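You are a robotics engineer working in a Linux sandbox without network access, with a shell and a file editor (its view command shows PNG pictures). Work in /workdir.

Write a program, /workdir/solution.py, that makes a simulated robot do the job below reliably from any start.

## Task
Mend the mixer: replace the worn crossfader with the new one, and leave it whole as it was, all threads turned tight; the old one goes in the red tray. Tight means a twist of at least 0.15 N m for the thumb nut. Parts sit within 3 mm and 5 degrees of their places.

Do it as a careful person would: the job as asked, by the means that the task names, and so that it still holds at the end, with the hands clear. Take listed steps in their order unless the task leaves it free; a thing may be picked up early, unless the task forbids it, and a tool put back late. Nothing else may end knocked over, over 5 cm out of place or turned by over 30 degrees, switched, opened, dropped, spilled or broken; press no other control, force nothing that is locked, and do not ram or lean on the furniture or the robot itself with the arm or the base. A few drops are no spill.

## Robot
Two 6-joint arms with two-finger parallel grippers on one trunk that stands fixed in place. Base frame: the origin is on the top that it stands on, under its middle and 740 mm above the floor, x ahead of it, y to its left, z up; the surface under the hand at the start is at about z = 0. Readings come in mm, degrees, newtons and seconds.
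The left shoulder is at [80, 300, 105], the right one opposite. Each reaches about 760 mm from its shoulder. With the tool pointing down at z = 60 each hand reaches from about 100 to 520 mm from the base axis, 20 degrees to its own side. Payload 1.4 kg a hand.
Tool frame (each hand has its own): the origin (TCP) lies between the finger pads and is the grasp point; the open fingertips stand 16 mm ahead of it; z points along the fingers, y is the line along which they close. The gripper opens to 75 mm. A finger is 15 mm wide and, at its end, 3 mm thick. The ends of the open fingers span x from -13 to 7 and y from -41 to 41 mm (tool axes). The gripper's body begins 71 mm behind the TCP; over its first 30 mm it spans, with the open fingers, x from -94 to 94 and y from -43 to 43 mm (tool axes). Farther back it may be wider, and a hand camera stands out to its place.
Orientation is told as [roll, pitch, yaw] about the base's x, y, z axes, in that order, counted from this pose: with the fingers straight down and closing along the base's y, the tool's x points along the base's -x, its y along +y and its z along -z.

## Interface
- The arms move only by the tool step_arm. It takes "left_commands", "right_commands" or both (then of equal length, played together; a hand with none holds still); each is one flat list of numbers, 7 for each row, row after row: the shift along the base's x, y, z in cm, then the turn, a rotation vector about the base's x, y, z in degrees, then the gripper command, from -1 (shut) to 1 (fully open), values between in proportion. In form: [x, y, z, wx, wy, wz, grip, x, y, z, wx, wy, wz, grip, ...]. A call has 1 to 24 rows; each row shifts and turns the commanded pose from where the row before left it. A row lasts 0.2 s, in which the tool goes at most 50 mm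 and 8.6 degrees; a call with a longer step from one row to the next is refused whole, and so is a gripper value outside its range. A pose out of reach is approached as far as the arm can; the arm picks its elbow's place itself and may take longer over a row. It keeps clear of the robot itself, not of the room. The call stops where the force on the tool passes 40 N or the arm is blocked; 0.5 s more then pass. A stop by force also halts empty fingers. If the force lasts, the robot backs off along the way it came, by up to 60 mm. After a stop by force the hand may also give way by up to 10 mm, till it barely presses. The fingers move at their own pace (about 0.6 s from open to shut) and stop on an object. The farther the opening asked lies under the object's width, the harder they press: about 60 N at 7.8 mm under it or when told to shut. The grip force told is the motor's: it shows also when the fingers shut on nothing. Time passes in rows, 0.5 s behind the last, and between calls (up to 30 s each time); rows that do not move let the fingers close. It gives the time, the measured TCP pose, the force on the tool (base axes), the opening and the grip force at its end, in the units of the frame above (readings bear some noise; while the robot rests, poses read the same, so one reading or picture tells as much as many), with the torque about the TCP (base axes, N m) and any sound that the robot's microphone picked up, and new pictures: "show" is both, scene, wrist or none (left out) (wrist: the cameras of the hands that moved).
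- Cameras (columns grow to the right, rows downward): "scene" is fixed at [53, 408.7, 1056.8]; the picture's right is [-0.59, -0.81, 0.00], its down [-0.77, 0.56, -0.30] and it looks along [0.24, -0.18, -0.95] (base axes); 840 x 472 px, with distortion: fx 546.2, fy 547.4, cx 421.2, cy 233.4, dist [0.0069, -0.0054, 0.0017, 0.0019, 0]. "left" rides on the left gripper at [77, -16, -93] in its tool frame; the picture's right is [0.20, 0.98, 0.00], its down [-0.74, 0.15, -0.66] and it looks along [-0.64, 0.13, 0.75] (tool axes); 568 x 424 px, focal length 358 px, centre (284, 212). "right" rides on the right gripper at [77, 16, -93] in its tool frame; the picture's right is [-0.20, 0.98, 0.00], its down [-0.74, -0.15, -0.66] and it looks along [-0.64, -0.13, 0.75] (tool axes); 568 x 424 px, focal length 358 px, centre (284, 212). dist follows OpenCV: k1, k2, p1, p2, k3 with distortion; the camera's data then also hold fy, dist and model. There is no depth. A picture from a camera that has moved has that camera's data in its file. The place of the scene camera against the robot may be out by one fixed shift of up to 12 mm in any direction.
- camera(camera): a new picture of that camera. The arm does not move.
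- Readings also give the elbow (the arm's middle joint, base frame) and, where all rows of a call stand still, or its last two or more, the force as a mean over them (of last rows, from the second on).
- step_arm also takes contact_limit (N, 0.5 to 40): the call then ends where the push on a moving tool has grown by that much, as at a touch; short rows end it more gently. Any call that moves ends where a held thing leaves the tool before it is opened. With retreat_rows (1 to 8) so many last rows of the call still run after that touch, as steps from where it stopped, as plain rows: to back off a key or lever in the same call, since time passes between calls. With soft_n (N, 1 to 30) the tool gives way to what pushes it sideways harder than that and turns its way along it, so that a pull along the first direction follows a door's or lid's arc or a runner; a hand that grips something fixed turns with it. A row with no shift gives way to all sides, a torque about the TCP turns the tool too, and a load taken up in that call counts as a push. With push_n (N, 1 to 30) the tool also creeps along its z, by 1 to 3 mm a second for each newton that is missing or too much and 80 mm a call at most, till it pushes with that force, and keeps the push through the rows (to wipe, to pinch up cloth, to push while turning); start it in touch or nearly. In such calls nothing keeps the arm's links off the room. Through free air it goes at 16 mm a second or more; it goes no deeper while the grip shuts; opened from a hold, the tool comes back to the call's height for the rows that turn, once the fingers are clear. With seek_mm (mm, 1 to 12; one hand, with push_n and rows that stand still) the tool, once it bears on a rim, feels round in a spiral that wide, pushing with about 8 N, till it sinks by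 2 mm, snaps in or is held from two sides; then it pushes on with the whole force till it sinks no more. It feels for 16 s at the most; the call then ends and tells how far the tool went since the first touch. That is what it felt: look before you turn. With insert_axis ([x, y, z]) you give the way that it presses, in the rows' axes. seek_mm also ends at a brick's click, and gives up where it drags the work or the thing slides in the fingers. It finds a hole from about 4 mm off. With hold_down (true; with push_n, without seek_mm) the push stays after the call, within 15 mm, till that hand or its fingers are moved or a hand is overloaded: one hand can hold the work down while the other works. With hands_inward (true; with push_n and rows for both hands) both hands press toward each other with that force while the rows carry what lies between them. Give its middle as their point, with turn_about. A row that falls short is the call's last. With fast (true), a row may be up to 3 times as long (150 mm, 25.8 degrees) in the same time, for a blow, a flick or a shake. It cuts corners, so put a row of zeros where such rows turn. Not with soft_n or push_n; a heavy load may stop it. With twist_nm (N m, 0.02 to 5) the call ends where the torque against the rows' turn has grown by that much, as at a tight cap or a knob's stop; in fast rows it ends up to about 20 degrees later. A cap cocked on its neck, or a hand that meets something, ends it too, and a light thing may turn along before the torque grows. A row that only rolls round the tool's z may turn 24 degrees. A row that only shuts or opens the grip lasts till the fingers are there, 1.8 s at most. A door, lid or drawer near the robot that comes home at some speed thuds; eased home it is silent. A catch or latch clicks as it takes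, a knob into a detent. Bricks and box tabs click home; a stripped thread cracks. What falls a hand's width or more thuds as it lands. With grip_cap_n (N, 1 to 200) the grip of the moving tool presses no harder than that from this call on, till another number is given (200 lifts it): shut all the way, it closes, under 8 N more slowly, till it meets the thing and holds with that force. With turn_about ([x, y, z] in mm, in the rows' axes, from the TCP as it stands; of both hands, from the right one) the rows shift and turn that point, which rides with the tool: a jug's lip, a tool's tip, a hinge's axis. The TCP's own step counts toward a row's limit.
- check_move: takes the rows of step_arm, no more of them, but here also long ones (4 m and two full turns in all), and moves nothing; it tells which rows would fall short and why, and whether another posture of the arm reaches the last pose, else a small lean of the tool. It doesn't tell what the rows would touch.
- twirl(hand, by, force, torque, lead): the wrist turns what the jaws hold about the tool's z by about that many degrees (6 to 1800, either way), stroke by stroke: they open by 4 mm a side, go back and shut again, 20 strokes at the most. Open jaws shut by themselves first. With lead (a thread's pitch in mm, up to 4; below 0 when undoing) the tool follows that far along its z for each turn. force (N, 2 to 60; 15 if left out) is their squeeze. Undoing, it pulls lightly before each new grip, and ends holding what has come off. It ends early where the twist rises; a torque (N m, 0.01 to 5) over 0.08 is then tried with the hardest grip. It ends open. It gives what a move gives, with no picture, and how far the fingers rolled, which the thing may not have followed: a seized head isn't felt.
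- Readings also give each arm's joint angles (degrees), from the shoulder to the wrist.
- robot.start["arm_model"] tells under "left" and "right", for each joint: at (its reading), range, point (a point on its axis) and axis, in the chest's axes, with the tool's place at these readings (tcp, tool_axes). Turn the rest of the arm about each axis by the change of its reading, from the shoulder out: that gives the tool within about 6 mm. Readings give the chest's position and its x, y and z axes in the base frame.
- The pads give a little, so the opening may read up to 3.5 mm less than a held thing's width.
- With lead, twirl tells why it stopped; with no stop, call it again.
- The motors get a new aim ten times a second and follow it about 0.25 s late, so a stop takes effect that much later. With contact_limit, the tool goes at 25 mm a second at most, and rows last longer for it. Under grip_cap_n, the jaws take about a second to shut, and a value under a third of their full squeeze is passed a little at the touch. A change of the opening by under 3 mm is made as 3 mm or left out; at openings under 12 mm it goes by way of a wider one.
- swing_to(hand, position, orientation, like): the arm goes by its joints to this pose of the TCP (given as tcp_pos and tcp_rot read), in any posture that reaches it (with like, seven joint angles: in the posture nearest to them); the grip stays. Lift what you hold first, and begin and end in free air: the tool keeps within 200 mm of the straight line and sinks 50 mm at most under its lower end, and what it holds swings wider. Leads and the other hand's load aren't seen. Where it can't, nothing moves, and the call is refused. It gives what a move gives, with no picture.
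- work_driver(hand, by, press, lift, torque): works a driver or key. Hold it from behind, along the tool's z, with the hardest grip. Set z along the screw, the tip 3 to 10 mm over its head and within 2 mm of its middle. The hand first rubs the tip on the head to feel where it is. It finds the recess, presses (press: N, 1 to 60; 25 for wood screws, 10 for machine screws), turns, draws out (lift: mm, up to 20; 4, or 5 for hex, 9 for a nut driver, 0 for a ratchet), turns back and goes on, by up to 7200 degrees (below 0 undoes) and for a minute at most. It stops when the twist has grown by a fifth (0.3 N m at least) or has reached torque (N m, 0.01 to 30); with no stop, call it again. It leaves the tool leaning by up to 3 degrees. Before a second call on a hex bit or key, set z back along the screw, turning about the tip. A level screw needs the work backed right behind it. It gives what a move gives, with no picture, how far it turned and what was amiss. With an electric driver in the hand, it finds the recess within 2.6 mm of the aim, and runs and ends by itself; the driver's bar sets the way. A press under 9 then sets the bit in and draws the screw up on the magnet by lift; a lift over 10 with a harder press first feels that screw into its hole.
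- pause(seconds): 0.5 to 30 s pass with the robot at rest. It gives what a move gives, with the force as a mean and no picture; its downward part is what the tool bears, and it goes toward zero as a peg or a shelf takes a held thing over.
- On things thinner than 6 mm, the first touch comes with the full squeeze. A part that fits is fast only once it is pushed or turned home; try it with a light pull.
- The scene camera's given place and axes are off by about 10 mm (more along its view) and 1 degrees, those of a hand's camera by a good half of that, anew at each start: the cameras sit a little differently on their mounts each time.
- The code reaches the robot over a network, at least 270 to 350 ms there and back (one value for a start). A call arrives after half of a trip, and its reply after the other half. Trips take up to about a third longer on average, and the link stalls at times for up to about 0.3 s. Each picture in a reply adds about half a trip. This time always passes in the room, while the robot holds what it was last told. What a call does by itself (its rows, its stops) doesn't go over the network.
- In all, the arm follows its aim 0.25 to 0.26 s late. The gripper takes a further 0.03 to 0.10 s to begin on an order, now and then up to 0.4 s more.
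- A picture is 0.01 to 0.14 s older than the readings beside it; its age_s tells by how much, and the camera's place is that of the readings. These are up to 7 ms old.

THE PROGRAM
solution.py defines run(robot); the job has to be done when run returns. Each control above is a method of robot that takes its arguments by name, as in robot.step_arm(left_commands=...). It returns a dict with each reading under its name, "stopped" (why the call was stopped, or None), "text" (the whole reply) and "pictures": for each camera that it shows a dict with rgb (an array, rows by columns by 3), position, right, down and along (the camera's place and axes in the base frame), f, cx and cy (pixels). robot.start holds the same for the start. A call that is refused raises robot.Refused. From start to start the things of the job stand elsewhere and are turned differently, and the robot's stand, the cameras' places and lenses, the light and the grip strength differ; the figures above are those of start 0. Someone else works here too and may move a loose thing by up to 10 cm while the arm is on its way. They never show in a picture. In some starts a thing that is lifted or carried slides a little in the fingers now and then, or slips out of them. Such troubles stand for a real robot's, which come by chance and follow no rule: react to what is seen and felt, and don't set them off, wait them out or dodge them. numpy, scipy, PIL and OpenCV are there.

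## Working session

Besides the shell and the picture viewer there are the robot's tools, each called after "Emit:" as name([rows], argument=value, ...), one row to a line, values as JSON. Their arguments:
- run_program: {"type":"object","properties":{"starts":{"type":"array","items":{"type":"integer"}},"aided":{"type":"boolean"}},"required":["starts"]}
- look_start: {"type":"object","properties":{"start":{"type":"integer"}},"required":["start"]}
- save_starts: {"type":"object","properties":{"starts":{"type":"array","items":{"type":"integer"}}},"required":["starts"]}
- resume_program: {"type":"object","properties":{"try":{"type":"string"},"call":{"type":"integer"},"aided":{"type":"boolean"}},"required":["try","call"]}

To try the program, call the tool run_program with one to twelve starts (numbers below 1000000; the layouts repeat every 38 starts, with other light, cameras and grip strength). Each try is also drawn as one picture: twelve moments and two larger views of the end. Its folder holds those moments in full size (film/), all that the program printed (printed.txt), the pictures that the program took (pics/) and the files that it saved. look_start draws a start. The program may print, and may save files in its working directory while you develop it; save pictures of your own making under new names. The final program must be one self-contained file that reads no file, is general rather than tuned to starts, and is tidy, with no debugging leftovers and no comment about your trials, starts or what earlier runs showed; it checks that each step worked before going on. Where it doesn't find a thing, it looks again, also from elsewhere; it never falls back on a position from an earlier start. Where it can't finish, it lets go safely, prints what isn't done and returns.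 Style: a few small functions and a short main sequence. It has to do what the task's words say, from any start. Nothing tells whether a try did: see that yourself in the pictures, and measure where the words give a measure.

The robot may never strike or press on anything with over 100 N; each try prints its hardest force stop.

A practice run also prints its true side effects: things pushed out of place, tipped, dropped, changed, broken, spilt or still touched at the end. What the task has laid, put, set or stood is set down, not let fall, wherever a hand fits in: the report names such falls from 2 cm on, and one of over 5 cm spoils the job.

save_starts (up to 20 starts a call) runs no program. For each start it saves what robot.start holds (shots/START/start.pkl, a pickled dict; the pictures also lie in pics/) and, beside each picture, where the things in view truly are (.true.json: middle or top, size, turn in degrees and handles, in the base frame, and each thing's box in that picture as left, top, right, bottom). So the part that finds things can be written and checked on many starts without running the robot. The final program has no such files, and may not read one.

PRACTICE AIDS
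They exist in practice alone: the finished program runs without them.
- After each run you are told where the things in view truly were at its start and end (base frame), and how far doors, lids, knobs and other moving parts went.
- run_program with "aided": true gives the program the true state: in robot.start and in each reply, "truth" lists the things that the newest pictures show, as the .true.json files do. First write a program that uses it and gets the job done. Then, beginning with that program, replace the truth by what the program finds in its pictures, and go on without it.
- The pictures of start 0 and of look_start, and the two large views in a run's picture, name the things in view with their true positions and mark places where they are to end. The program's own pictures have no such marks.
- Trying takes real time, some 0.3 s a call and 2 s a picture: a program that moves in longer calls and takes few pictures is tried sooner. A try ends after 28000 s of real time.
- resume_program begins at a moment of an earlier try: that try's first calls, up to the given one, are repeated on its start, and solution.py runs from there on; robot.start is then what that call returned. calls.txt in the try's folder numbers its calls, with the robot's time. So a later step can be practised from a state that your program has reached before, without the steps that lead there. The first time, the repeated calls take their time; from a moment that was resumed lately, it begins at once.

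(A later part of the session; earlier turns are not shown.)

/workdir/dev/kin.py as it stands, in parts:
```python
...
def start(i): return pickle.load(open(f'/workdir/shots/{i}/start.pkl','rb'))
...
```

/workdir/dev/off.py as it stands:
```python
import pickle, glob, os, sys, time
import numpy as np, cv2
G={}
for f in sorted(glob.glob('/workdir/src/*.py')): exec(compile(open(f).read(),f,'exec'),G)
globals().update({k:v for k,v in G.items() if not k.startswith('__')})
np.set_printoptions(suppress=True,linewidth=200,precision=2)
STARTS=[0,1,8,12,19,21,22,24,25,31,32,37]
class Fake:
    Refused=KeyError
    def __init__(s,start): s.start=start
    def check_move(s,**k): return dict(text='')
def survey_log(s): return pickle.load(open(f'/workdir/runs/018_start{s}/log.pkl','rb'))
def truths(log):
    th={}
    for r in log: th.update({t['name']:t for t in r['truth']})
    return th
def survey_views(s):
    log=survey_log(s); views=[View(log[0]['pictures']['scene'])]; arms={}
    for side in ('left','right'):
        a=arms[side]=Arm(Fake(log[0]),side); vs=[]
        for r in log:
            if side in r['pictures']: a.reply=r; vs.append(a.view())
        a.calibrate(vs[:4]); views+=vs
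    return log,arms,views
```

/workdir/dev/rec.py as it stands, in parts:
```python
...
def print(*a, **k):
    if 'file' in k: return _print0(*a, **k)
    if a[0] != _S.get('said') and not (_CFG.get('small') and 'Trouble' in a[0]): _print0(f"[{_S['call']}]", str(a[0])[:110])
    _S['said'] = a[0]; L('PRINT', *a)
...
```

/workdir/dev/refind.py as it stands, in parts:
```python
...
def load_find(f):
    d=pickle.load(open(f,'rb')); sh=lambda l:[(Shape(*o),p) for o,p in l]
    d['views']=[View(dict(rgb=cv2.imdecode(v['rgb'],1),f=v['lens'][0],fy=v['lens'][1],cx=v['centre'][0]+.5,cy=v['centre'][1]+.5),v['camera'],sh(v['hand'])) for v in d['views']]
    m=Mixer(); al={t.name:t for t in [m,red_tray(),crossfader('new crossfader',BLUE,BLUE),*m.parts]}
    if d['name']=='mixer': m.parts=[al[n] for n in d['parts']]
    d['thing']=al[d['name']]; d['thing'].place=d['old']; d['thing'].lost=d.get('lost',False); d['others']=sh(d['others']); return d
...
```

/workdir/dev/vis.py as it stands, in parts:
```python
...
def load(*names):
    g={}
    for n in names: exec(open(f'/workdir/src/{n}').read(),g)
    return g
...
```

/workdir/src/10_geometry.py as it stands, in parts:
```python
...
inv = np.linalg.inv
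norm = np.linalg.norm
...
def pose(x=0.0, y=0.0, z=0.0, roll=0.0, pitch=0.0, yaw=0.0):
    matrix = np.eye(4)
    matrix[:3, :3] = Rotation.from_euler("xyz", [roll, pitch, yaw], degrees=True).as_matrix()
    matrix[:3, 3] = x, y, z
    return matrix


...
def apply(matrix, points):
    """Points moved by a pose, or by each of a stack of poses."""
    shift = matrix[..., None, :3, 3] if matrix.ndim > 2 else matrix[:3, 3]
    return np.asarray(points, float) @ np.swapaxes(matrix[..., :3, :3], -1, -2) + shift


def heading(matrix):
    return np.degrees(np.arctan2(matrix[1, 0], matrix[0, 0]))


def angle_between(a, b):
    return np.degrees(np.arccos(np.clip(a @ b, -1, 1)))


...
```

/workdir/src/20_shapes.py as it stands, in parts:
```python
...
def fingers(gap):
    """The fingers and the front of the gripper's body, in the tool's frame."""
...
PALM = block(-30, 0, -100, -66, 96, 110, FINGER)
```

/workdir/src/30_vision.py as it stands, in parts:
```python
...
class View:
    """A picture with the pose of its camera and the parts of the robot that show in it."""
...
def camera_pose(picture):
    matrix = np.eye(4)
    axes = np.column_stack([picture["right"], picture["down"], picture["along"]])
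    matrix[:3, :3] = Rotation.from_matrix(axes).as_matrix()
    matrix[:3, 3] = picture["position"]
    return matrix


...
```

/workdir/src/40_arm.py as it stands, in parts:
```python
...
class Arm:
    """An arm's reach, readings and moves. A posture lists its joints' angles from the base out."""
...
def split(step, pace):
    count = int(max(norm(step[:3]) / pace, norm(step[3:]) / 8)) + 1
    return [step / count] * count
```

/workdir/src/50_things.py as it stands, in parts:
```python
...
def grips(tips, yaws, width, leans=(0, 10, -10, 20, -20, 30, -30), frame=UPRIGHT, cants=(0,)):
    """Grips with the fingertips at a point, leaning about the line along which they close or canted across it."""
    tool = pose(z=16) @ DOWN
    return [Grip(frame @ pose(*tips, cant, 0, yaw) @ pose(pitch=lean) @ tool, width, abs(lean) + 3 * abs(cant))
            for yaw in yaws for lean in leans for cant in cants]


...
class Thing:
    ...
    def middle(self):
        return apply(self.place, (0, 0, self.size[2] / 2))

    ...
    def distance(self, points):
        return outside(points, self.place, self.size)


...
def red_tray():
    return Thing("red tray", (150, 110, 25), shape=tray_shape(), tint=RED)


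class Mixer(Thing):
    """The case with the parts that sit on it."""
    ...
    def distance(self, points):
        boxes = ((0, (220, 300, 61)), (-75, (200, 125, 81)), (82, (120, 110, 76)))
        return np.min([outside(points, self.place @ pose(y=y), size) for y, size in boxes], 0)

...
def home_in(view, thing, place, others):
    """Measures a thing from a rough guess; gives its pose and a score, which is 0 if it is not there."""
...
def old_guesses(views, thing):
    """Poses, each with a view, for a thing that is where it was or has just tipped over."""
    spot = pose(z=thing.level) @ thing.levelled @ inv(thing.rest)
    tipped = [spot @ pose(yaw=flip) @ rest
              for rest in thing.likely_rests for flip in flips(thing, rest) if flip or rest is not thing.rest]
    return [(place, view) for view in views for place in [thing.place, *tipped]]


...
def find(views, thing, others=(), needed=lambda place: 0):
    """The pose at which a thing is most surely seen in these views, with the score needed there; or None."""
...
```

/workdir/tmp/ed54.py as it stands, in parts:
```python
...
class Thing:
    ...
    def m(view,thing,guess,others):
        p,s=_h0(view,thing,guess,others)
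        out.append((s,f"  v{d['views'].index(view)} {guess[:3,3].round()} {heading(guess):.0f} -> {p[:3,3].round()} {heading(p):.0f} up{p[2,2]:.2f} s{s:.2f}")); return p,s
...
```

Emit:
run_program(starts=[419,421,425,428,432,436,439,445,450,454])

```text
start 419: the program ran to its end; ended at 2382 s after 912 calls; force stops 0; side effects: none; picture: runs/053_start419/film.png
truly, at the start (base frame, mm): scratch mixer middle [295.0, 89.0, 38.0], turned -139.0 degrees; face plate middle [246.0, 145.0, 69.0], turned -139.0 degrees; new crossfader middle [125.0, -33.0, 10.0], turned -70.0 degrees; black fader cap middle [297.0, 141.0, 72.0], turned -139.0 degrees; thumb nut middle [151.0, 125.0, 69.0], turned -139.0 degrees; black fader cap middle [243.0, 94.0, 72.0], turned -139.0 degrees; red fader cap middle [225.0, 169.0, 72.0], turned -139.0 degrees; scrap tray top [395.0, 347.0, 4.0], turned 151.0 degrees; red tray middle [395.0, 347.0, 13.0], turned 151.0 degrees; cable tie tub middle [389.0, -346.0, 56.0], turned -135.0 degrees; jack packet middle [297.0, -424.0, 20.0], turned -128.0 degrees; leaflet middle [718.0, 267.0, 133.0], turned -156.0 degrees
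truly, at the end (base frame, mm): scratch mixer middle [296.0, 89.0, 38.0], turned -139.0 degrees; face plate middle [247.0, 146.0, 69.0], turned -138.0 degrees; new crossfader middle [225.0, 169.0, 54.0], turned 41.0 degrees; thumb nut middle [279.0, 237.0, 69.0], turned -22.0 degrees; black fader cap middle [298.0, 141.0, 72.0], turned -137.0 degrees; thumb nut middle [151.0, 125.0, 69.0], turned -30.0 degrees; black fader cap middle [243.0, 94.0, 72.0], turned -140.0 degrees; red fader cap middle [225.0, 169.0, 72.0], turned -139.0 degrees; worn crossfader middle [398.0, 347.0, 23.0], turned -29.0 degrees; scrap tray top [395.0, 347.0, 4.0], turned 151.0 degrees; jack packet middle [297.0, -424.0, 20.0], turned -128.0 degrees; contact cleaner tin middle [212.0, -509.0, 70.0], turned -135.0 degrees; cable tie tub middle [389.0, -346.0, 56.0], turned -135.0 degrees; red tray middle [395.0, 347.0, 13.0], turned 151.0 degrees
Trouble: the left cap does not click home.
The mixer is mended.

start 421: the program ran to its end; ended at 2069 s after 746 calls; force stops 0; side effects: none; picture: runs/053_start421/film.png
truly, at the start (base frame, mm): scratch mixer middle [348.0, 110.0, 38.0], turned -123.0 degrees; face plate middle [285.0, 151.0, 69.0], turned -123.0 degrees; new crossfader middle [262.0, 354.0, 10.0], turned 100.0 degrees; black fader cap middle [336.0, 161.0, 72.0], turned -123.0 degrees; thumb nut middle [199.0, 106.0, 69.0], turned -123.0 degrees; black fader cap middle [296.0, 101.0, 72.0], turned -123.0 degrees; red fader cap middle [258.0, 169.0, 72.0], turned -123.0 degrees; scrap tray top [374.0, 460.0, 4.0], turned -173.0 degrees; cable tie tub middle [389.0, -276.0, 56.0], turned -135.0 degrees; red tray middle [374.0, 460.0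, 13.0], turned -173.0 degrees; jack packet middle [297.0, -354.0, 20.0], turned -128.0 degrees; leaflet middle [800.0, 279.0, 133.0], turned -149.0 degrees
truly, at the end (base frame, mm): scratch mixer middle [344.0, 109.0, 38.0], turned -122.0 degrees; face plate middle [280.0, 150.0, 69.0], turned -122.0 degrees; new crossfader middle [253.0, 166.0, 54.0], turned 58.0 degrees; thumb nut middle [286.0, 246.0, 69.0], turned -101.0 degrees; black fader cap middle [331.0, 160.0, 72.0], turned -123.0 degrees; thumb nut middle [195.0, 102.0, 69.0], turned -8.0 degrees; black fader cap middle [292.0, 99.0, 72.0], turned -122.0 degrees; red fader cap middle [253.0, 166.0, 72.0], turned -123.0 degrees; worn crossfader middle [375.0, 462.0, 23.0], turned 7.0 degrees; scrap tray top [374.0, 460.0, 4.0], turned -173.0 degrees; contact cleaner tin middle [212.0, -438.0, 70.0], turned -135.0 degrees; jack packet middle [297.0, -354.0, 20.0], turned -128.0 degrees; cable tie tub middle [389.0, -276.0, 56.0], turned -135.0 degrees; red tray middle [374.0, 460.0, 13.0], turned -173.0 degrees
The mixer is mended.

start 425: the program ran to its end; ended at 2130 s after 782 calls; force stops 0; side effects: none; picture: runs/053_start425/film.png
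truly, at the start (base frame, mm): scratch mixer middle [354.0, 209.0, 38.0], turned -128.0 degrees; face plate middle [294.0, 254.0, 69.0], turned -128.0 degrees; new crossfader middle [242.0, 72.0, 10.0], turned -63.0 degrees; thumb nut middle [309.0, 350.0, 69.0], turned -128.0 degrees; black fader cap middle [346.0, 260.0, 72.0], turned -128.0 degrees; thumb nut middle [205.0, 216.0, 69.0], turned -128.0 degrees; black fader cap middle [302.0, 203.0, 72.0], turned -128.0 degrees; red fader cap middle [269.0, 274.0, 72.0], turned -128.0 degrees; scrap tray top [505.0, 391.0, 4.0], turned -150.0 degrees; cable tie tub middle [460.0, -346.0, 56.0], turned -135.0 degrees; jack packet middle [368.0, -424.0, 20.0], turned -128.0 degrees; red tray middle [505.0, 391.0, 13.0], turned -150.0 degrees; contact cleaner tin middle [283.0, -509.0, 70.0], turned -135.0 degrees; leaflet middle [793.0, 199.0, 133.0], turned -147.0 degrees
truly, at the end (base frame, mm): scratch mixer middle [347.0, 213.0, 38.0], turned -127.0 degrees; face plate middle [287.0, 259.0, 69.0], turned -128.0 degrees; new crossfader middle [262.0, 278.0, 54.0], turned 52.0 degrees; thumb nut middle [302.0, 354.0, 69.0], turned -37.0 degrees; black fader cap middle [339.0, 264.0, 72.0], turned -128.0 degrees; thumb nut middle [198.0, 219.0, 69.0], turned -45.0 degrees; black fader cap middle [295.0, 207.0, 72.0], turned -128.0 degrees; red fader cap middle [262.0, 278.0, 72.0], turned -128.0 degrees; worn crossfader middle [504.0, 390.0, 23.0], turned -135.0 degrees; scrap tray top [506.0, 391.0, 4.0], turned -150.0 degrees; contact cleaner tin middle [283.0, -509.0, 70.0], turned -135.0 degrees; jack packet middle [368.0, -424.0, 20.0], turned -128.0 degrees; cable tie tub middle [460.0, -346.0, 56.0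], turned -135.0 degrees; red tray middle [506.0, 391.0, 13.0], turned -150.0 degrees
Trouble: stopped in row 16 (left hand): the held thing left the tool; the commanded pose is now the measured one.
Trouble: the hand is held up on its way to the new crossfader.
The mixer is mended.

start 428: the program ran to its end; ended at 2243 s after 846 calls; force stops 0; side effects: none; picture: runs/053_start428/film.png
truly, at the start (base frame, mm): scratch mixer middle [326.0, 89.0, 38.0], turned -136.0 degrees; face plate middle [274.0, 143.0, 69.0], turned -136.0 degrees; new crossfader middle [149.0, 12.0, 10.0], turned 25.0 degrees; thumb nut middle [303.0, 236.0, 69.0], turned -136.0 degrees; black fader cap middle [326.0, 141.0, 72.0], turned -136.0 degrees; thumb nut middle [180.0, 119.0, 69.0], turned -136.0 degrees; black fader cap middle [273.0, 91.0, 72.0], turned -136.0 degrees; red fader cap middle [252.0, 166.0, 72.0], turned -136.0 degrees; scrap tray top [528.0, 327.0, 4.0], turned 153.0 degrees; cable tie tub middle [424.0, -382.0, 56.0], turned -135.0 degrees; red tray middle [528.0, 327.0, 13.0], turned 153.0 degrees; jack packet middle [332.0, -460.0, 20.0], turned -128.0 degrees; contact cleaner tin middle [247.0, -544.0, 70.0], turned -135.0 degrees; leaflet middle [793.0, 195.0, 133.0], turned -129.0 degrees
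truly, at the end (base frame, mm): scratch mixer middle [324.0, 88.0, 38.0], turned -136.0 degrees; face plate middle [272.0, 142.0, 69.0], turned -136.0 degrees; new crossfader middle [250.0, 165.0, 54.0], turned 44.0 degrees; thumb nut middle [301.0, 235.0, 69.0], turned -48.0 degrees; black fader cap middle [324.0, 141.0, 72.0], turned -136.0 degrees; black fader cap middle [272.0, 91.0, 72.0], turned 44.0 degrees; red fader cap middle [250.0, 165.0, 72.0], turned -136.0 degrees; worn crossfader middle [524.0, 327.0, 23.0], turned 153.0 degrees; scrap tray top [528.0, 327.0, 4.0], turned 153.0 degrees; jack packet middle [332.0, -460.0, 20.0], turned -128.0 degrees; contact cleaner tin middle [247.0, -544.0, 70.0], turned -135.0 degrees; cable tie tub middle [424.0, -382.0, 56.0], turned -135.0 degrees; red tray middle [528.0, 327.0, 13.0], turned 153.0 degrees
Trouble: stopped in row 5 (left hand): the held thing left the tool; the commanded pose is now the measured one.
Trouble: stopped in row 6 (left hand): the held thing left the tool; the commanded pose is now the measured one.
The mixer is mended.

start 432: the program ran to its end; ended at 1931 s after 703 calls; force stops 0; side effects: none; picture: runs/053_start432/film.png
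truly, at the start (base frame, mm): scratch mixer middle [324.0, 131.0, 38.0], turned -128.0 degrees; face plate middle [265.0, 176.0, 69.0], turned -128.0 degrees; new crossfader middle [159.0, 13.0, 10.0], turned -103.0 degrees; thumb nut middle [279.0, 272.0, 69.0], turned -128.0 degrees; black fader cap middle [316.0, 182.0, 72.0], turned -128.0 degrees; thumb nut middle [175.0, 138.0, 69.0], turned -128.0 degrees; black fader cap middle [272.0, 125.0, 72.0], turned -128.0 degrees; red fader cap middle [239.0, 196.0, 72.0], turned -128.0 degrees; scrap tray top [493.0, 319.0, 4.0], turned -121.0 degrees; cable tie tub middle [460.0, -346.0, 56.0], turned -135.0 degrees; red tray middle [493.0, 319.0, 13.0], turned -121.0 degrees; jack packet middle [368.0, -424.0, 20.0], turned -128.0 degrees; contact cleaner tin middle [283.0, -509.0, 70.0], turned -135.0 degrees; leaflet middle [763.0, 255.0, 133.0], turned -146.0 degrees
truly, at the end (base frame, mm): scratch mixer middle [324.0, 131.0, 38.0], turned -128.0 degrees; face plate middle [265.0, 178.0, 69.0], turned -128.0 degrees; new crossfader middle [239.0, 197.0, 54.0], turned -128.0 degrees; thumb nut middle [280.0, 273.0, 69.0], turned -34.0 degrees; black fader cap middle [316.0, 183.0, 72.0], turned -127.0 degrees; thumb nut middle [175.0, 139.0, 69.0], turned -69.0 degrees; black fader cap middle [272.0, 126.0, 72.0], turned -128.0 degrees; red fader cap middle [239.0, 197.0, 72.0], turned -129.0 degrees; worn crossfader middle [494.0, 319.0, 23.0], turned 74.0 degrees; scrap tray top [493.0, 319.0, 4.0], turned -121.0 degrees; contact cleaner tin middle [283.0, -509.0, 70.0], turned -135.0 degrees; jack packet middle [368.0, -424.0, 20.0], turned -128.0 degrees; cable tie tub middle [460.0, -346.0, 56.0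], turned -135.0 degrees; red tray middle [493.0, 319.0, 13.0], turned -121.0 degrees
The mixer is mended.

start 436: the program ran to its end; ended at 2034 s after 744 calls; force stops 0; side effects: none; picture: runs/053_start436/film.png
truly, at the start (base frame, mm): scratch mixer middle [375.0, 155.0, 38.0], turned -132.0 degrees; face plate middle [319.0, 205.0, 69.0], turned -132.0 degrees; new crossfader middle [257.0, -6.0, 10.0], turned -52.0 degrees; thumb nut middle [341.0, 300.0, 69.0], turned -132.0 degrees; black fader cap middle [371.0, 207.0, 72.0], turned -132.0 degrees; thumb nut middle [227.0, 173.0, 69.0], turned -132.0 degrees; black fader cap middle [323.0, 154.0, 72.0], turned -132.0 degrees; red fader cap middle [295.0, 227.0, 72.0], turned -132.0 degrees; worn crossfader middle [295.0, 227.0, 54.0], turned -132.0 degrees; scrap tray top [408.0, 439.0, 4.0], turned -137.0 degrees; cable tie tub middle [460.0, -346.0, 56.0], turned -135.0 degrees; jack packet middle [368.0, -424.0, 20.0], turned -128.0 degrees; red tray middle [408.0, 439.0, 13.0], turned -137.0 degrees; contact cleaner tin middle [283.0, -509.0, 70.0], turned -135.0 degrees; leaflet middle [784.0, 261.0, 133.0], turned -130.0 degrees
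truly, at the end (base frame, mm): scratch mixer middle [375.0, 155.0, 38.0], turned -132.0 degrees; face plate middle [320.0, 206.0, 69.0], turned -132.0 degrees; new crossfader middle [295.0, 227.0, 54.0], turned -132.0 degrees; thumb nut middle [341.0, 300.0, 69.0], turned -34.0 degrees; black fader cap middle [371.0, 208.0, 72.0], turned -132.0 degrees; thumb nut middle [227.0, 174.0, 69.0], turned -2.0 degrees; black fader cap middle [323.0, 154.0, 72.0], turned -132.0 degrees; red fader cap middle [295.0, 227.0, 72.0], turned -132.0 degrees; worn crossfader middle [412.0, 441.0, 23.0], turned -137.0 degrees; scrap tray top [408.0, 439.0, 4.0], turned -137.0 degrees; contact cleaner tin middle [283.0, -509.0, 70.0], turned -135.0 degrees; jack packet middle [368.0, -424.0, 20.0], turned -128.0 degrees; cable tie tub middle [460.0, -346.0, 56.0], turned -135.0 degrees; red tray middle [408.0, 439.0, 13.0], turned -137.0 degrees
Trouble: the face plate is not where it was.
The mixer is mended.

start 439: the program ran to its end; ended at 2045 s after 744 calls; force stops 0; side effects: none; picture: runs/053_start439/film.png
truly, at the start (base frame, mm): scratch mixer middle [308.0, 234.0, 38.0], turned -128.0 degrees; face plate middle [249.0, 280.0, 69.0], turned -128.0 degrees; new crossfader middle [193.0, 21.0, 10.0], turned -165.0 degrees; thumb nut middle [264.0, 376.0, 69.0], turned -128.0 degrees; black fader cap middle [300.0, 286.0, 72.0], turned -128.0 degrees; thumb nut middle [160.0, 241.0, 69.0], turned -128.0 degrees; black fader cap middle [256.0, 229.0, 72.0], turned -128.0 degrees; red fader cap middle [224.0, 299.0, 72.0], turned -128.0 degrees; worn crossfader middle [224.0, 299.0, 54.0], turned -128.0 degrees; scrap tray top [617.0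, 301.0, 4.0], turned -127.0 degrees; cable tie tub middle [460.0, -346.0, 56.0], turned -135.0 degrees; jack packet middle [368.0, -424.0, 20.0], turned -128.0 degrees; contact cleaner tin middle [283.0, -509.0, 70.0], turned -135.0 degrees; red tray middle [617.0, 301.0, 13.0], turned -127.0 degrees; leaflet middle [832.0, 236.0, 133.0], turned -140.0 degrees
truly, at the end (base frame, mm): scratch mixer middle [309.0, 234.0, 38.0], turned -128.0 degrees; face plate middle [249.0, 280.0, 69.0], turned -128.0 degrees; new crossfader middle [225.0, 300.0, 54.0], turned -128.0 degrees; thumb nut middle [265.0, 376.0, 69.0], turned -28.0 degrees; black fader cap middle [301.0, 286.0, 72.0], turned -128.0 degrees; thumb nut middle [161.0, 242.0, 69.0], turned -40.0 degrees; black fader cap middle [257.0, 229.0, 72.0], turned -128.0 degrees; red fader cap middle [225.0, 300.0, 72.0], turned -128.0 degrees; worn crossfader middle [591.0, 292.0, 23.0], turned 66.0 degrees; scrap tray top [619.0, 303.0, 4.0], turned -127.0 degrees; contact cleaner tin middle [283.0, -509.0, 70.0], turned -135.0 degrees; jack packet middle [368.0, -424.0, 20.0], turned -128.0 degrees; cable tie tub middle [460.0, -346.0, 56.0], turned -135.0 degrees
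Trouble: stopped in row 6 (left hand): the held thing left the tool; the commanded pose is now the measured one.
The mixer is mended.

start 445: the program ran to its end; ended at 1140 s after 428 calls; force stops 0; side effects: none; picture: runs/053_start445/film.png
truly, at the start (base frame, mm): scratch mixer middle [337.0, 211.0, 38.0], turned -129.0 degrees; face plate middle [278.0, 257.0, 69.0], turned -129.0 degrees; new crossfader middle [170.0, 83.0, 10.0], turned -79.0 degrees; thumb nut middle [294.0, 353.0, 69.0], turned -129.0 degrees; black fader cap middle [329.0, 262.0, 72.0], turned -129.0 degrees; thumb nut middle [188.0, 220.0, 69.0], turned -129.0 degrees; black fader cap middle [284.0, 206.0, 72.0], turned -129.0 degrees; red fader cap middle [253.0, 277.0, 72.0], turned -129.0 degrees; scrap tray top [594.0, 388.0, 4.0], turned -165.0 degrees; cable tie tub middle [460.0, -346.0, 56.0], turned -135.0 degrees; jack packet middle [368.0, -424.0, 20.0], turned -128.0 degrees; red tray middle [594.0, 388.0, 13.0], turned -165.0 degrees; contact cleaner tin middle [283.0, -509.0, 70.0], turned -135.0 degrees; leaflet middle [752.0, 146.0, 133.0], turned -119.0 degrees
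truly, at the end (base frame, mm): scratch mixer middle [337.0, 210.0, 38.0], turned -129.0 degrees; face plate middle [277.0, -44.0, 11.0], turned 136.0 degrees; new crossfader middle [424.0, 480.0, 19.0], turned 45.0 degrees; thumb nut middle [367.0, 577.0, 8.0], turned 0.0 degrees; black fader cap middle [286.0, 453.0, 9.0], turned -58.0 degrees; thumb nut middle [229.0, 437.0, 8.0], turned -38.0 degrees; black fader cap middle [421.0, 377.0, 9.0], turned 136.0 degrees; red fader cap middle [345.0, 495.0, 9.0], turned -15.0 degrees; worn crossfader middle [585.0, 388.0, 23.0], turned -165.0 degrees; scrap tray top [594.0, 388.0, 4.0], turned -165.0 degrees; contact cleaner tin middle [283.0, -509.0, 70.0], turned -135.0 degrees; jack packet middle [368.0, -424.0, 20.0], turned -128.0 degrees; cable tie tub middle [460.0, -346.0, 56.0], turned -135.0 degrees; red tray middle [594.0, 388.0, 13.0], turned -165.0 degrees
Trouble: stopped in row 6 (left hand): the held thing left the tool; the commanded pose is now the measured one.
Trouble: the worn crossfader is not in the tray.
Trouble: there is no way to move the worn crossfader.
Trouble: there is no way to move the worn crossfader.
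Trouble: there is no way to move the worn crossfader.
Trouble: there is no way to move the worn crossfader.
Trouble: there is no way to move the worn crossfader.
Trouble: there is no way to move the worn crossfader.
Trouble: there is no way to move the worn crossfader.
Trouble: there is no way to move the worn crossfader.
Trouble: there is no way to move the worn crossfader.
Trouble: there is no way to move the worn crossfader.
Trouble: there is no way to move the worn crossfader.
Not done: scrap the worn crossfader, press on the new crossfader, lay on the face plate, screw on the left nut, screw on the right nut, press on the left cap, press on the right cap, press on the red cap.

start 450: the program ran to its end; ended at 2150 s after 752 calls; force stops 0; side effects: none; picture: runs/053_start450/film.png
truly, at the start (base frame, mm): scratch mixer middle [253.0, 168.0, 38.0], turned 177.0 degrees; face plate middle [257.0, 242.0, 69.0], turned 177.0 degrees; new crossfader middle [122.0, -106.0, 10.0], turned -63.0 degrees; thumb nut middle [345.0, 285.0, 69.0], turned 177.0 degrees; thumb nut middle [175.0, 294.0, 69.0], turned 177.0 degrees; black fader cap middle [219.0, 208.0, 72.0], turned 177.0 degrees; red fader cap middle [259.0, 274.0, 72.0], turned 177.0 degrees; worn crossfader middle [259.0, 274.0, 54.0], turned 177.0 degrees; leaflet middle [524.0, -324.0, 133.0], turned -177.0 degrees; red tray middle [506.0, 53.0, 13.0], turned 141.0 degrees
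truly, at the end (base frame, mm): scratch mixer middle [254.0, 168.0, 38.0], turned 177.0 degrees; face plate middle [257.0, 242.0, 69.0], turned 176.0 degrees; new crossfader middle [260.0, 275.0, 54.0], turned 177.0 degrees; thumb nut middle [346.0, 285.0, 69.0], turned -72.0 degrees; black fader cap middle [292.0, 204.0, 72.0], turned 176.0 degrees; thumb nut middle [176.0, 295.0, 69.0], turned -103.0 degrees; black fader cap middle [220.0, 208.0, 72.0], turned 176.0 degrees; red fader cap middle [260.0, 275.0, 72.0], turned 176.0 degrees; worn crossfader middle [497.0, 59.0, 23.0], turned 36.0 degrees; scrap tray top [506.0, 53.0, 4.0], turned 141.0 degrees; cable tie tub middle [-70.0, -420.0, 56.0], turned 180.0 degrees; leaflet middle [524.0, -324.0, 133.0], turned -177.0 degrees; jack packet middle [-190.0, -410.0, 20.0], turned -173.0 degrees; red tray middle [506.0, 53.0, 13.0], turned 141.0 degrees
The mixer is mended.

start 454: the program ran to its end; ended at 1985 s after 734 calls; force stops 0; side effects: none; picture: runs/053_start454/film.png
truly, at the start (base frame, mm): scratch mixer middle [428.0, 93.0, 38.0], turned -133.0 degrees; face plate middle [374.0, 144.0, 69.0], turned -133.0 degrees; new crossfader middle [259.0, -40.0, 10.0], turned 48.0 degrees; thumb nut middle [398.0, 239.0, 69.0], turned -133.0 degrees; black fader cap middle [425.0, 145.0, 72.0], turned -133.0 degrees; thumb nut middle [281.0, 115.0, 69.0], turned -133.0 degrees; black fader cap middle [376.0, 93.0, 72.0], turned -133.0 degrees; red fader cap middle [350.0, 166.0, 72.0], turned -133.0 degrees; worn crossfader middle [350.0, 166.0, 54.0], turned -133.0 degrees; cable tie tub middle [460.0, -346.0, 56.0], turned -135.0 degrees; jack packet middle [368.0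, -424.0, 20.0], turned -128.0 degrees; red tray middle [500.0, 425.0, 13.0], turned -145.0 degrees; leaflet middle [769.0, 273.0, 133.0], turned -115.0 degrees
truly, at the end (base frame, mm): scratch mixer middle [428.0, 94.0, 38.0], turned -134.0 degrees; face plate middle [374.0, 147.0, 69.0], turned -134.0 degrees; new crossfader middle [351.0, 167.0, 54.0], turned 46.0 degrees; thumb nut middle [399.0, 239.0, 69.0], turned -43.0 degrees; black fader cap middle [426.0, 146.0, 72.0], turned -133.0 degrees; thumb nut middle [281.0, 116.0, 69.0], turned 158.0 degrees; black fader cap middle [376.0, 94.0, 72.0], turned -134.0 degrees; red fader cap middle [351.0, 167.0, 72.0], turned -133.0 degrees; worn crossfader middle [502.0, 427.0, 23.0], turned -145.0 degrees; scrap tray top [500.0, 425.0, 4.0], turned -145.0 degrees; contact cleaner tin middle [283.0, -509.0, 70.0], turned -135.0 degrees; jack packet middle [368.0, -424.0, 20.0], turned -128.0 degrees; cable tie tub middle [460.0, -346.0, 56.0], turned -135.0 degrees; red tray middle [500.0, 425.0, 13.0], turned -145.0 degrees
The mixer is mended.
```

```bash
cd /workdir; cat runs/053_start445/printed.txt | head -8; ls runs/053_start445/pics | grep png | tail -22 | tr '\n' ' '; tail -130 runs/053_start445/calls.txt | awk '{print $1,$2,$4}' | tr '\n' ';' | cut -c1-2500; cat tmp/mo.py
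```

```text
Trouble: stopped in row 6 (left hand): the held thing left the tool; the commanded pose is now the measured one.
Trouble: the worn crossfader is not in the tray.
Trouble: there is no way to move the worn crossfader.
Trouble: there is no way to move the worn crossfader.
Trouble: there is no way to move the worn crossfader.
Trouble: there is no way to move the worn crossfader.
Trouble: there is no way to move the worn crossfader.
Trouble: there is no way to move the worn crossfader.
428_left.png 431_left.png 433_left.png 437_left.png 439_left.png 442_left.png 444_left.png 447_left.png 449_left.png 452_left.png 454_left.png 457_left.png 460_left.png 463_left.png 465_left.png 468_left.png 470_left.png 473_left.png 475_left.png 478_left.png 480_left.png 483_left.png 299 849.6 check_move;300 850.1 check_move;301 855.8 step_arm;302 858.5 step_arm;303 862.5 step_arm;304 866.4 step_arm;305 868.0 step_arm;306 870.3 step_arm;307 871.3 step_arm;308 871.8 check_move;309 873.1 step_arm;310 875.0 step_arm;311 879.1 check_move;312 880.3 check_move;313 881.2 check_move;314 882.4 check_move;315 882.8 check_move;316 888.3 step_arm;317 892.4 step_arm;318 896.1 step_arm;319 899.5 step_arm;320 901.1 step_arm;321 903.2 step_arm;322 905.0 check_move;323 906.1 check_move;324 911.9 step_arm;325 913.5 step_arm;326 916.9 step_arm;327 918.0 step_arm;328 919.1 step_arm;329 920.3 step_arm;330 921.4 step_arm;331 922.5 step_arm;332 923.6 step_arm;333 924.7 step_arm;334 925.8 step_arm;335 926.9 step_arm;336 928.5 step_arm;337 929.7 step_arm;338 931.8 step_arm;339 933.8 check_move;340 935.0 check_move;341 935.5 check_move;342 935.9 check_move;343 936.4 check_move;344 942.1 step_arm;345 946.4 step_arm;346 950.2 step_arm;347 954.1 step_arm;348 957.6 step_arm;349 959.2 step_arm;350 960.4 step_arm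;351 961.5 step_arm;352 962.0 check_move;353 962.5 check_move;354 968.1 step_arm;355 971.0 step_arm;356 975.1 step_arm;357 976.2 step_arm;358 977.3 step_arm;359 978.4 step_arm;360 979.4 step_arm;361 980.7 step_arm;362 981.8 step_arm;363 983.1 step_arm;364 984.4 step_arm;365 986.5 step_arm;366 990.6 step_arm;367 991.0 check_move;368 992.5 step_arm;369 993.1 check_move;370 998.9 step_arm;371 1000.4 step_arm;372 1005.0 step_arm;373 1005.4 check_move;374 1006.7 step_arm;375 1007.3 check_move;376 1011.2 step_arm;377 1016.4 step_arm;378 1016.8 check_move;379 1018.1 step_arm;380 1018.6 check_move;381 1022.5 step_arm;382 1027.7 step_arm;383 1028.1 check_move;384 1029.4 step_arm;385 1030.0 check_move;386 1033.9 step_arm;387 1039.3 step_arm;388 1039.7 check_move;389 1041.1 step_arm;390 1041.7 check_move;391 1045.6 step_arm;392 1051.4 step_arm;393 1051.8 check_move;394 1053.1 step_arm;395 1053.7 check_move;396 1057.6 step_arm;397 1063.0 step_arm;398 1063.4 check_move;399 1064.8 step_arm;400 1065.4 check_move;401 1069.3 step_arm;402 1074.8 step_arm;403 1075.2 check_move;404 1076.5 step_arm;405 1077.1 check_move;406 1081.0 step_arm;407 1086.7 step_arm;408 1087.1 check_move;409 1088.5 step_arm;410 1089.1 check_move;411 1093.2 step_arm;412 1099.3 step_arm;413 1099.7 check_move;414 1101.0 step_arm;415 1101.8 check_move;416 1105.6 step_arm;417 1111.2 step_arm;418 1111.6 check_move;419 1113.0 step_arm;420 1113.5 check_move;421 1117.5 step_arm;422 1122.7 step_arm;423 1123.2 che
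import sys, cv2, numpy as np
# usage: mo.py out scale cols files...
out=sys.argv[1]; sc=float(sys.argv[2]); cols=int(sys.argv[3]); fs=sys.argv[4:]
ims=[]
for f in fs:
    im=cv2.imread(f); im=cv2.resize(im,(int(568*sc),int(424*sc)),interpolation=cv2.INTER_CUBIC if sc>1 else cv2.INTER_AREA)
    cv2.putText(im,f.split('/')[-1][:-4],(4,14),0,.5,(0,255,255),1); ims.append(im)
while len(ims)%cols: ims.append(ims[0]*0)
cv2.imwrite(out,np.vstack([np.hstack(ims[k:k+cols]) for k in range(0,len(ims),cols)]))
```

```bash
cd /workdir/runs/053_start445; ls pics | grep png | tail -50 | tr '\n' ' '; cat pics/428_left.json | head -c 700; echo; f=$(ls pics/*.png | tail -36 | head -16); python3 /workdir/tmp/mo.py /workdir/tmp/o.png 0.62 4 $f
```

```text
281_left.png 282_left.png 283_left.png 285_left.png 288_left.png 289_left.png 290_left.png 332_left.png 344_left.png 351_left.png 352_left.png 353_left.png 360_left.png 366_left.png 367_left.png 368_left.png 369_left.png 375_left.png 389_left.png 396_left.png 397_left.png 398_left.png 399_left.png 407_left.png 417_left.png 420_left.png 423_left.png 426_left.png 428_left.png 431_left.png 433_left.png 437_left.png 439_left.png 442_left.png 444_left.png 447_left.png 449_left.png 452_left.png 454_left.png 457_left.png 460_left.png 463_left.png 465_left.png 468_left.png 470_left.png 473_left.png 475_left.png 478_left.png 480_left.png 483_left.png {"position": [272.1, 268.7, 242.9], "right": [-0.1319, 0.9912, -0.0037], "down": [0.7461, 0.1017, 0.658], "along": [0.6526, 0.0841, -0.7529], "f": 358.2, "cx": 284.0, "cy": 212.0, "age_s": 0.042}
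```

View /workdir/tmp/o.png

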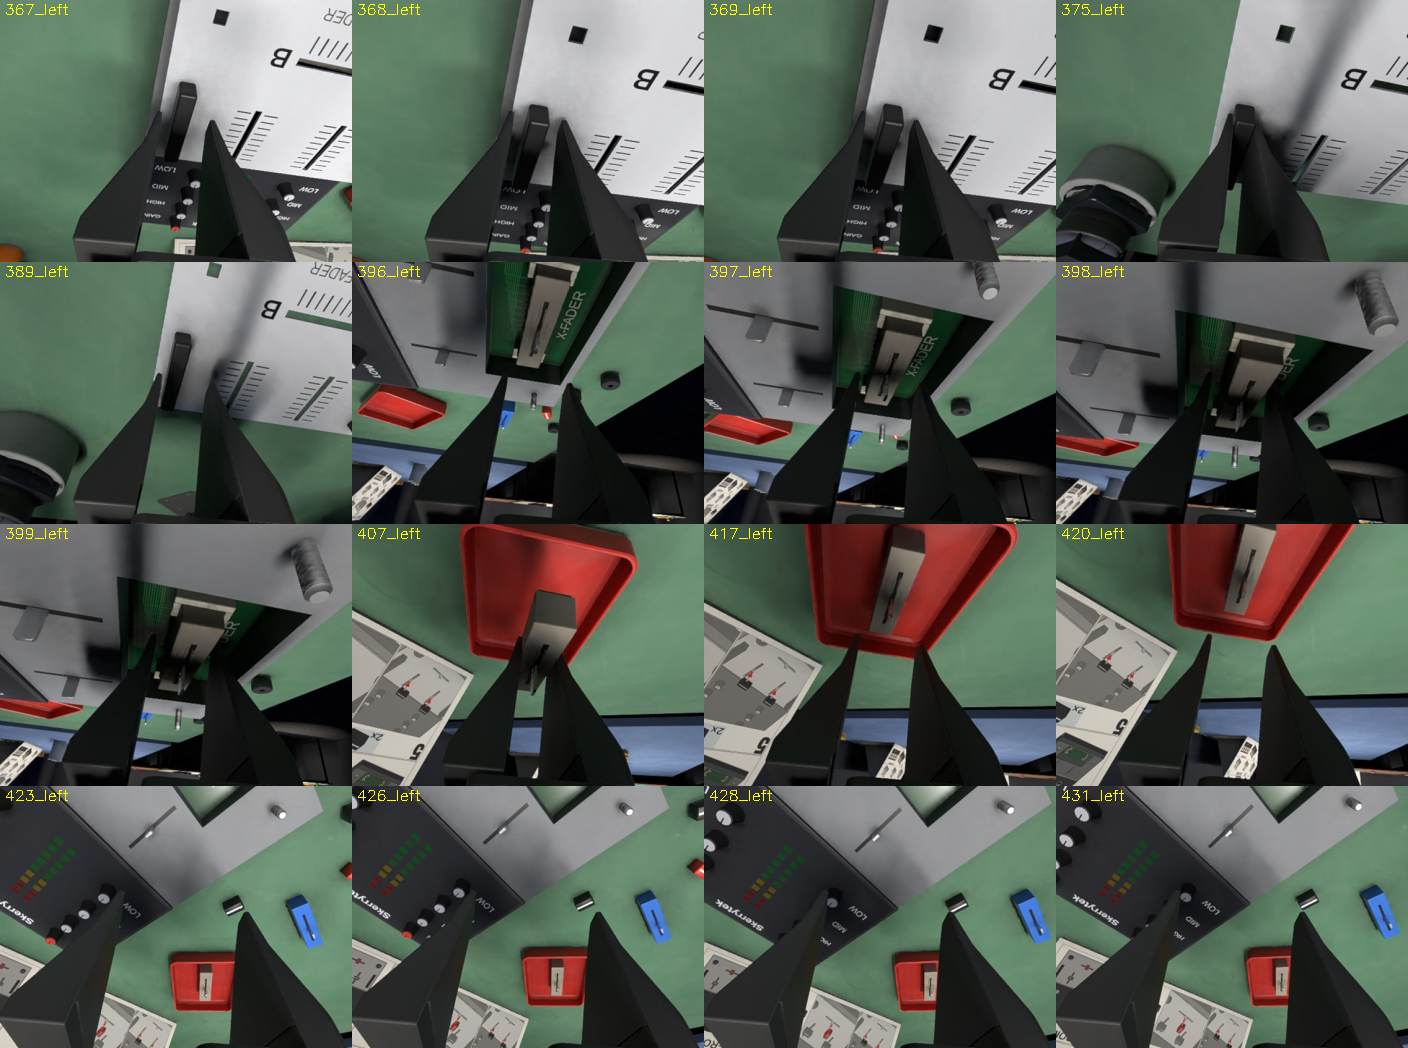

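```bash
cd /workdir; cat > tmp/q445.py <<'E'
import sys,json; sys.path.insert(0,'/workdir/dev')
from off import *
arm=Arm(Fake(pickle.load(open('/workdir/shots/0/start.pkl','rb'))),'left')
def vw(n,gap,run='053_start445'):
    j=json.load(open(f'/workdir/runs/{run}/pics/{n}_left.json')); j['rgb']=cv2.imread(f'/workdir/runs/{run}/pics/{n}_left.png')[...,::-1].copy()
    cam=camera_pose(j); tool=cam@inv(arm.mount)
    return View(j,cam,[(fingers(gap)+PALM,tool)]),tool
tray=red_tray(); tray.place=pose(594,388,0,yaw=-165); m=Mixer(); f=m.fader
d=lambda p:f"{p[:3,3].round()} hd {heading(p):.0f} tilt {angle_between(p[:3,2],np.array([0,0,1])):.0f}"
v,tool=vw(407,19); held=tool@inv(f.grips[0].pose); print('tool',tool[:3,3], d(held))
tray.place=find([v],tray,[]); print('tray',d(tray.place))
f.place=pose(585,388,4,yaw=-165)
for n,gap in ((417,37),(420,37),(423,75),(426,75),(428,75),(431,75),(433,75)):
    v,tool=vw(n,gap)
    if n==417: f.place=pose(*tool[:2,3],4,yaw=heading(tool))
    p=find([v],f,[]); t2=find([v],tray,[]) 
    if p is not None:
        f.place=p; c=apply(p,f.points)*(1,1,0)+(0,0,tray.middle[2])
        print(n,'tool',tool[:3,3].round(),'fader',d(p),'askew',f.askew,'out',tray.distance(c).max().round(1),'| tray here',None if t2 is None else d(t2))
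    else: print(n,None)
E
python3 tmp/q445.py; grep -n "def tray_shape" -A14 src/20_shapes.py;  grep -n "def fader_shape" -A12 src/20_shapes.py
```

```text
tool [559.4  381.08  87.36] [568. 384.  64.] hd 14 tilt 20
tray [600. 401.   6.] hd -165 tilt 3
417 None
420 tool [580. 387. 105.] fader [574. 394.  12.] hd -164 tilt 0 askew False out -5.8 | tray here [603. 401.   7.] hd -165 tilt 3
423 tool [349. 299. 149.] fader [591. 397.  14.] hd 15 tilt 0 askew False out -10.2 | tray here [602. 399.  11.] hd -166 tilt 3
426 tool [348. 299. 159.] fader [592. 399.  12.] hd 16 tilt 0 askew False out -10.3 | tray here [595. 398.  15.] hd -166 tilt 2
428 tool [351. 279. 151.] fader [602. 387.  23.] hd 15 tilt 90 askew False out -10.4 | tray here [603. 398.  13.] hd -166 tilt 3
431 tool [351. 279. 159.] fader [594. 397.  13.] hd 15 tilt 0 askew False out -10.2 | tray here [602. 397.  13.] hd -166 tilt 3
433 tool [347. 263. 151.] fader [408. 344.  22.] hd 141 tilt 90 askew False out 167.3 | tray here [606. 398.  12.] hd -165 tilt 3
135:def tray_shape():
136-    rim = circle(0, 0, 25, 20, 12) @ pose(yaw=-15)[:3, :3]
137-    rim[:, :2] += np.sign(rim[:, :2]) * (65, 45)
138-    return solid([rim * (0.93, 0.9, 0), rim], RED)
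139-
140-
141-PALM = block(-30, 0, -100, -66, 96, 110, FINGER)
130:def fader_shape(colour):
131-    body = block(0, 0, 0, 2, 80, 19, MAT) + block(0, 0, 2, 21.7, 83.6, 19.6, colour)
132-    return body + face(oblong(0, 0, 21.75, 54, 3), SLOT) + block(0, 0, 21.7, 38, 7.8, 2, SILVER)
133-
134-
135-def tray_shape():
136-    rim = circle(0, 0, 25, 20, 12) @ pose(yaw=-15)[:3, :3]
137-    rim[:, :2] += np.sign(rim[:, :2]) * (65, 45)
138-    return solid([rim * (0.93, 0.9, 0), rim], RED)
139-
140-
141-PALM = block(-30, 0, -100, -66, 96, 110, FINGER)
```

```bash
cd /workdir; cat > tmp/q_scrap.py <<'E'
import sys,json; sys.path.insert(0,'/workdir/dev')
from refind import *
out=[]
for f in sorted(glob.glob('/workdir/runs/0[45]*/finds/*worn*')):
    run=f.split('/finds')[0]
    if not os.path.exists(run+'/ck08.pkl'): continue
    d=load_find(f); tray=red_tray(); tray.place=pickle.load(open(run+'/ck08.pkl','rb'))['places'][1]
    th=d['thing']
    if th.lost or tray.distance(th.middle[None]).min()>5: continue
    v=d['views'][0]; row=[]
    floor=[(tray.shape,pose(z=th.level-25-tray.level)@pose(z=tray.level)@tray.levelled)]
    for extra in ([],floor):
        best=max(((home_in(v,th,g,d['others']+extra)) for g,_ in old_guesses([v],th)),key=lambda r:r[1])
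        row.append((round(best[1],2),norm((best[0]-th.place)[:2,3]).round()))
    r=d['result']; out.append([x[0] for x in row])
    if min(out[-1])<.45 or r is None or norm((r-th.place)[:2,3])>12: print(f[14:26],f[-25:-20],row,None if r is None else norm((r-th.place)[:2,3]).round())
out=np.array(out); print(len(out)); print(np.percentile(out,[0,5,10,25,50,90],axis=0).T)
E
python3 tmp/q_scrap.py | sed 's/np.float64//g'
```

```text
040_start36/ /0441 [((0.3), (1.0)), ((0.54), (13.0))] 1.0
040_start56/ /0339 [(0, (1.0)), ((0.6), (7.0))] None
040_start56/ /0341 [((0.41), (3.0)), ((0.57), (8.0))] 3.0
040_start7/f /0367 [((0.37), (1.0)), ((0.58), (2.0))] 1.0
041_start101 /0315 [((0.33), (1.0)), ((0.49), (3.0))] 1.0
041_start112 /0340 [((0.31), (2.0)), ((0.61), (8.0))] 2.0
041_start83/ /0310 [((0.37), (2.0)), ((0.45), (7.0))] 2.0
041_start94/ /0312 [((0.38), (1.0)), ((0.57), (1.0))] 1.0
041_start96/ /0316 [((0.4), (0.0)), ((0.57), (1.0))] 0.0
041_start99/ /0350 [((0.39), (3.0)), ((0.65), (3.0))] 3.0
047_start215 /0322 [((0.41), (2.0)), ((0.55), (0.0))] 2.0
047_start259 /0695 [((0.42), (2.0)), ((0.74), (2.0))] 2.0
047_start274 /0357 [((0.32), (3.0)), ((0.65), (3.0))] 3.0
047_start291 /0340 [((0.35), (1.0)), ((0.52), (4.0))] 1.0
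047_start303 /0326 [((0.41), (2.0)), ((0.58), (4.0))] 2.0
048_start308 /0335 [((0.37), (2.0)), ((0.6), (2.0))] 2.0
048_start313 /0325 [((0.37), (1.0)), ((0.65), (0.0))] 1.0
048_start317 /0352 [(0, (2.0)), ((0.53), (3.0))] None
048_start317 /0355 [((0.31), (7.0)), ((0.64), (9.0))] 7.0
048_start331 /0356 [((0.41), (3.0)), ((0.51), (2.0))] 3.0
048_start335 /1045 [((0.42), (2.0)), ((0.73), (1.0))] 2.0
049_start354 /0346 [((0.43), (3.0)), ((0.71), (3.0))] 2.0
049_start356 /0336 [((0.37), (1.0)), ((0.65), (2.0))] 1.0
049_start361 /0763 [((0.35), (2.0)), ((0.57), (3.0))] 2.0
049_start367 /0324 [((0.33), (2.0)), ((0.5), (2.0))] 2.0
049_start370 /0399 [((0.44), (2.0)), ((0.64), (7.0))] 2.0
052_start388 /0363 [((0.38), (2.0)), ((0.68), (2.0))] 2.0
052_start399 /0853 [(0, (3.0)), ((0.56), (3.0))] None
052_start399 /0856 [((0.38), (8.0)), ((0.67), (6.0))] 8.0
052_start405 /0324 [((0.37), (2.0)), ((0.47), (2.0))] 2.0
052_start411 /0617 [((0.43), (1.0)), ((0.75), (2.0))] 1.0
56
[[0.   0.22 0.32 0.37 0.42 0.62]
 [0.45 0.5  0.53 0.57 0.65 0.74]]
```

```bash
cd /workdir; sed -n '1,60p' src/20_shapes.py; sed -n '/^def run/,$p' dev/rec.py | head -80; grep -n "surroundings\|steps_of_job\|attempt" dev/rec.py dev/drop.py
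```

```text
# ---------------------------------------------------------------- what the things look like

MAT, BOARD, RED, BLUE, BEIGE = (90, 135, 100), (45, 100, 55), (205, 45, 40), (60, 110, 205), (195, 185, 170)
BLACK, FINGER, PANEL, CASE, SLOT = (30, 30, 32), (40, 40, 40), (48, 48, 55), (50, 55, 60), (65, 63, 60)
DECK, SILVER, WHITE = (140, 140, 150), (190, 190, 198), (225, 225, 225)
HOLE, KNURL, FLAT = (8, 8, 8), (28, 34, 30), (52, 48, 52)


class Shape:
    """Flat coloured faces, and thin dark lines printed on them."""

    def __init__(self, faces=(), lines=()):
        self.faces, self.lines = list(faces), list(lines)

    def __add__(self, other):
        return Shape(self.faces + other.faces, self.lines + other.lines)

    def at(self, place):
        faces = [(apply(place, corners), place[:3, :3] @ normal, colour) for corners, normal, colour in self.faces]
        return Shape(faces, [apply(place, line) for line in self.lines])

    def shaded(self, place, light=0.6):
        """The shape as it looks in light from above."""
        return Shape([(corners, normal, colour if place[2, :3] @ normal > 0.6 else tuple(light * np.array(colour)))
                      for corners, normal, colour in self.faces], self.lines)

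    def outline(self, eye):
        """The edges that part two colours as seen from this point, and which of them are lines."""
        edges = Counter()
        for corners, normal, colour in self.faces:
            if normal @ (eye - corners[0]) > 0:
                keys = list(map(tuple, corners.round(4).tolist()))
                edges.update((min(a, b), max(a, b), colour) for a, b in zip(keys, keys[1:] + keys[:1]))
        ends = list(dict.fromkeys(key[:2] for key, count in edges.items() if count == 1))
        return np.array(ends + self.lines), np.arange(len(ends) + len(self.lines)) >= len(ends)


def face(corners, colour):
    """A face whose corners run anticlockwise as seen from outside."""
    corners = np.array(corners, float)
    normal = np.cross(corners, np.roll(corners, -1, 0)).sum(0)
    return Shape([(corners, normal / norm(normal), colour)])


def oblong(x, y, z, length, width):
    return np.array([(x + i * length / 2, y + j * width / 2, z) for i, j in ((-1, -1), (1, -1), (1, 1), (-1, 1))])


def circle(x, y, z, diameter, corners=20):
    angles = np.arange(corners) * 2 * np.pi / corners
    return np.c_[np.cos(angles), np.sin(angles), 0 * angles] * diameter / 2 + (x, y, z)


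def walls(rings, colour):
    return total(face([low[k - 1], low[k], high[k], high[k - 1]], colour)
                 for low, high in zip(rings, rings[1:]) for k in range(len(low)))


def run(robot):
    try: _run0(_Proxy(robot))
    except SystemError: pass
    except Exception:
        L('CRASH', _tb.format_exc()); _print0(_tb.format_exc()[-330:])
    L('END cpu', round(_time.process_time()))
dev/rec.py:93:_survey0, _steps0, _attempt0, _run0 = survey, steps_of_job, attempt, run
dev/rec.py:103:def steps_of_job(*a):
dev/rec.py:105:def attempt(hands, *st):
dev/rec.py:107:    L('STEP', k, st[0].__name__, st[1].name, _json.dumps(dict(side=arm.side, tcp=list(arm.read('tcp_pos'))))); return _attempt0(hands, *st)
dev/drop.py:18:    _survey2, _attempt2 = survey, attempt
dev/drop.py:22:    def attempt(hand, step, part, *more):
dev/drop.py:23:        if not _attempt2(hand, step, part, *more): print('GAVE UP', part.name); hand.vain_looks = 0
```

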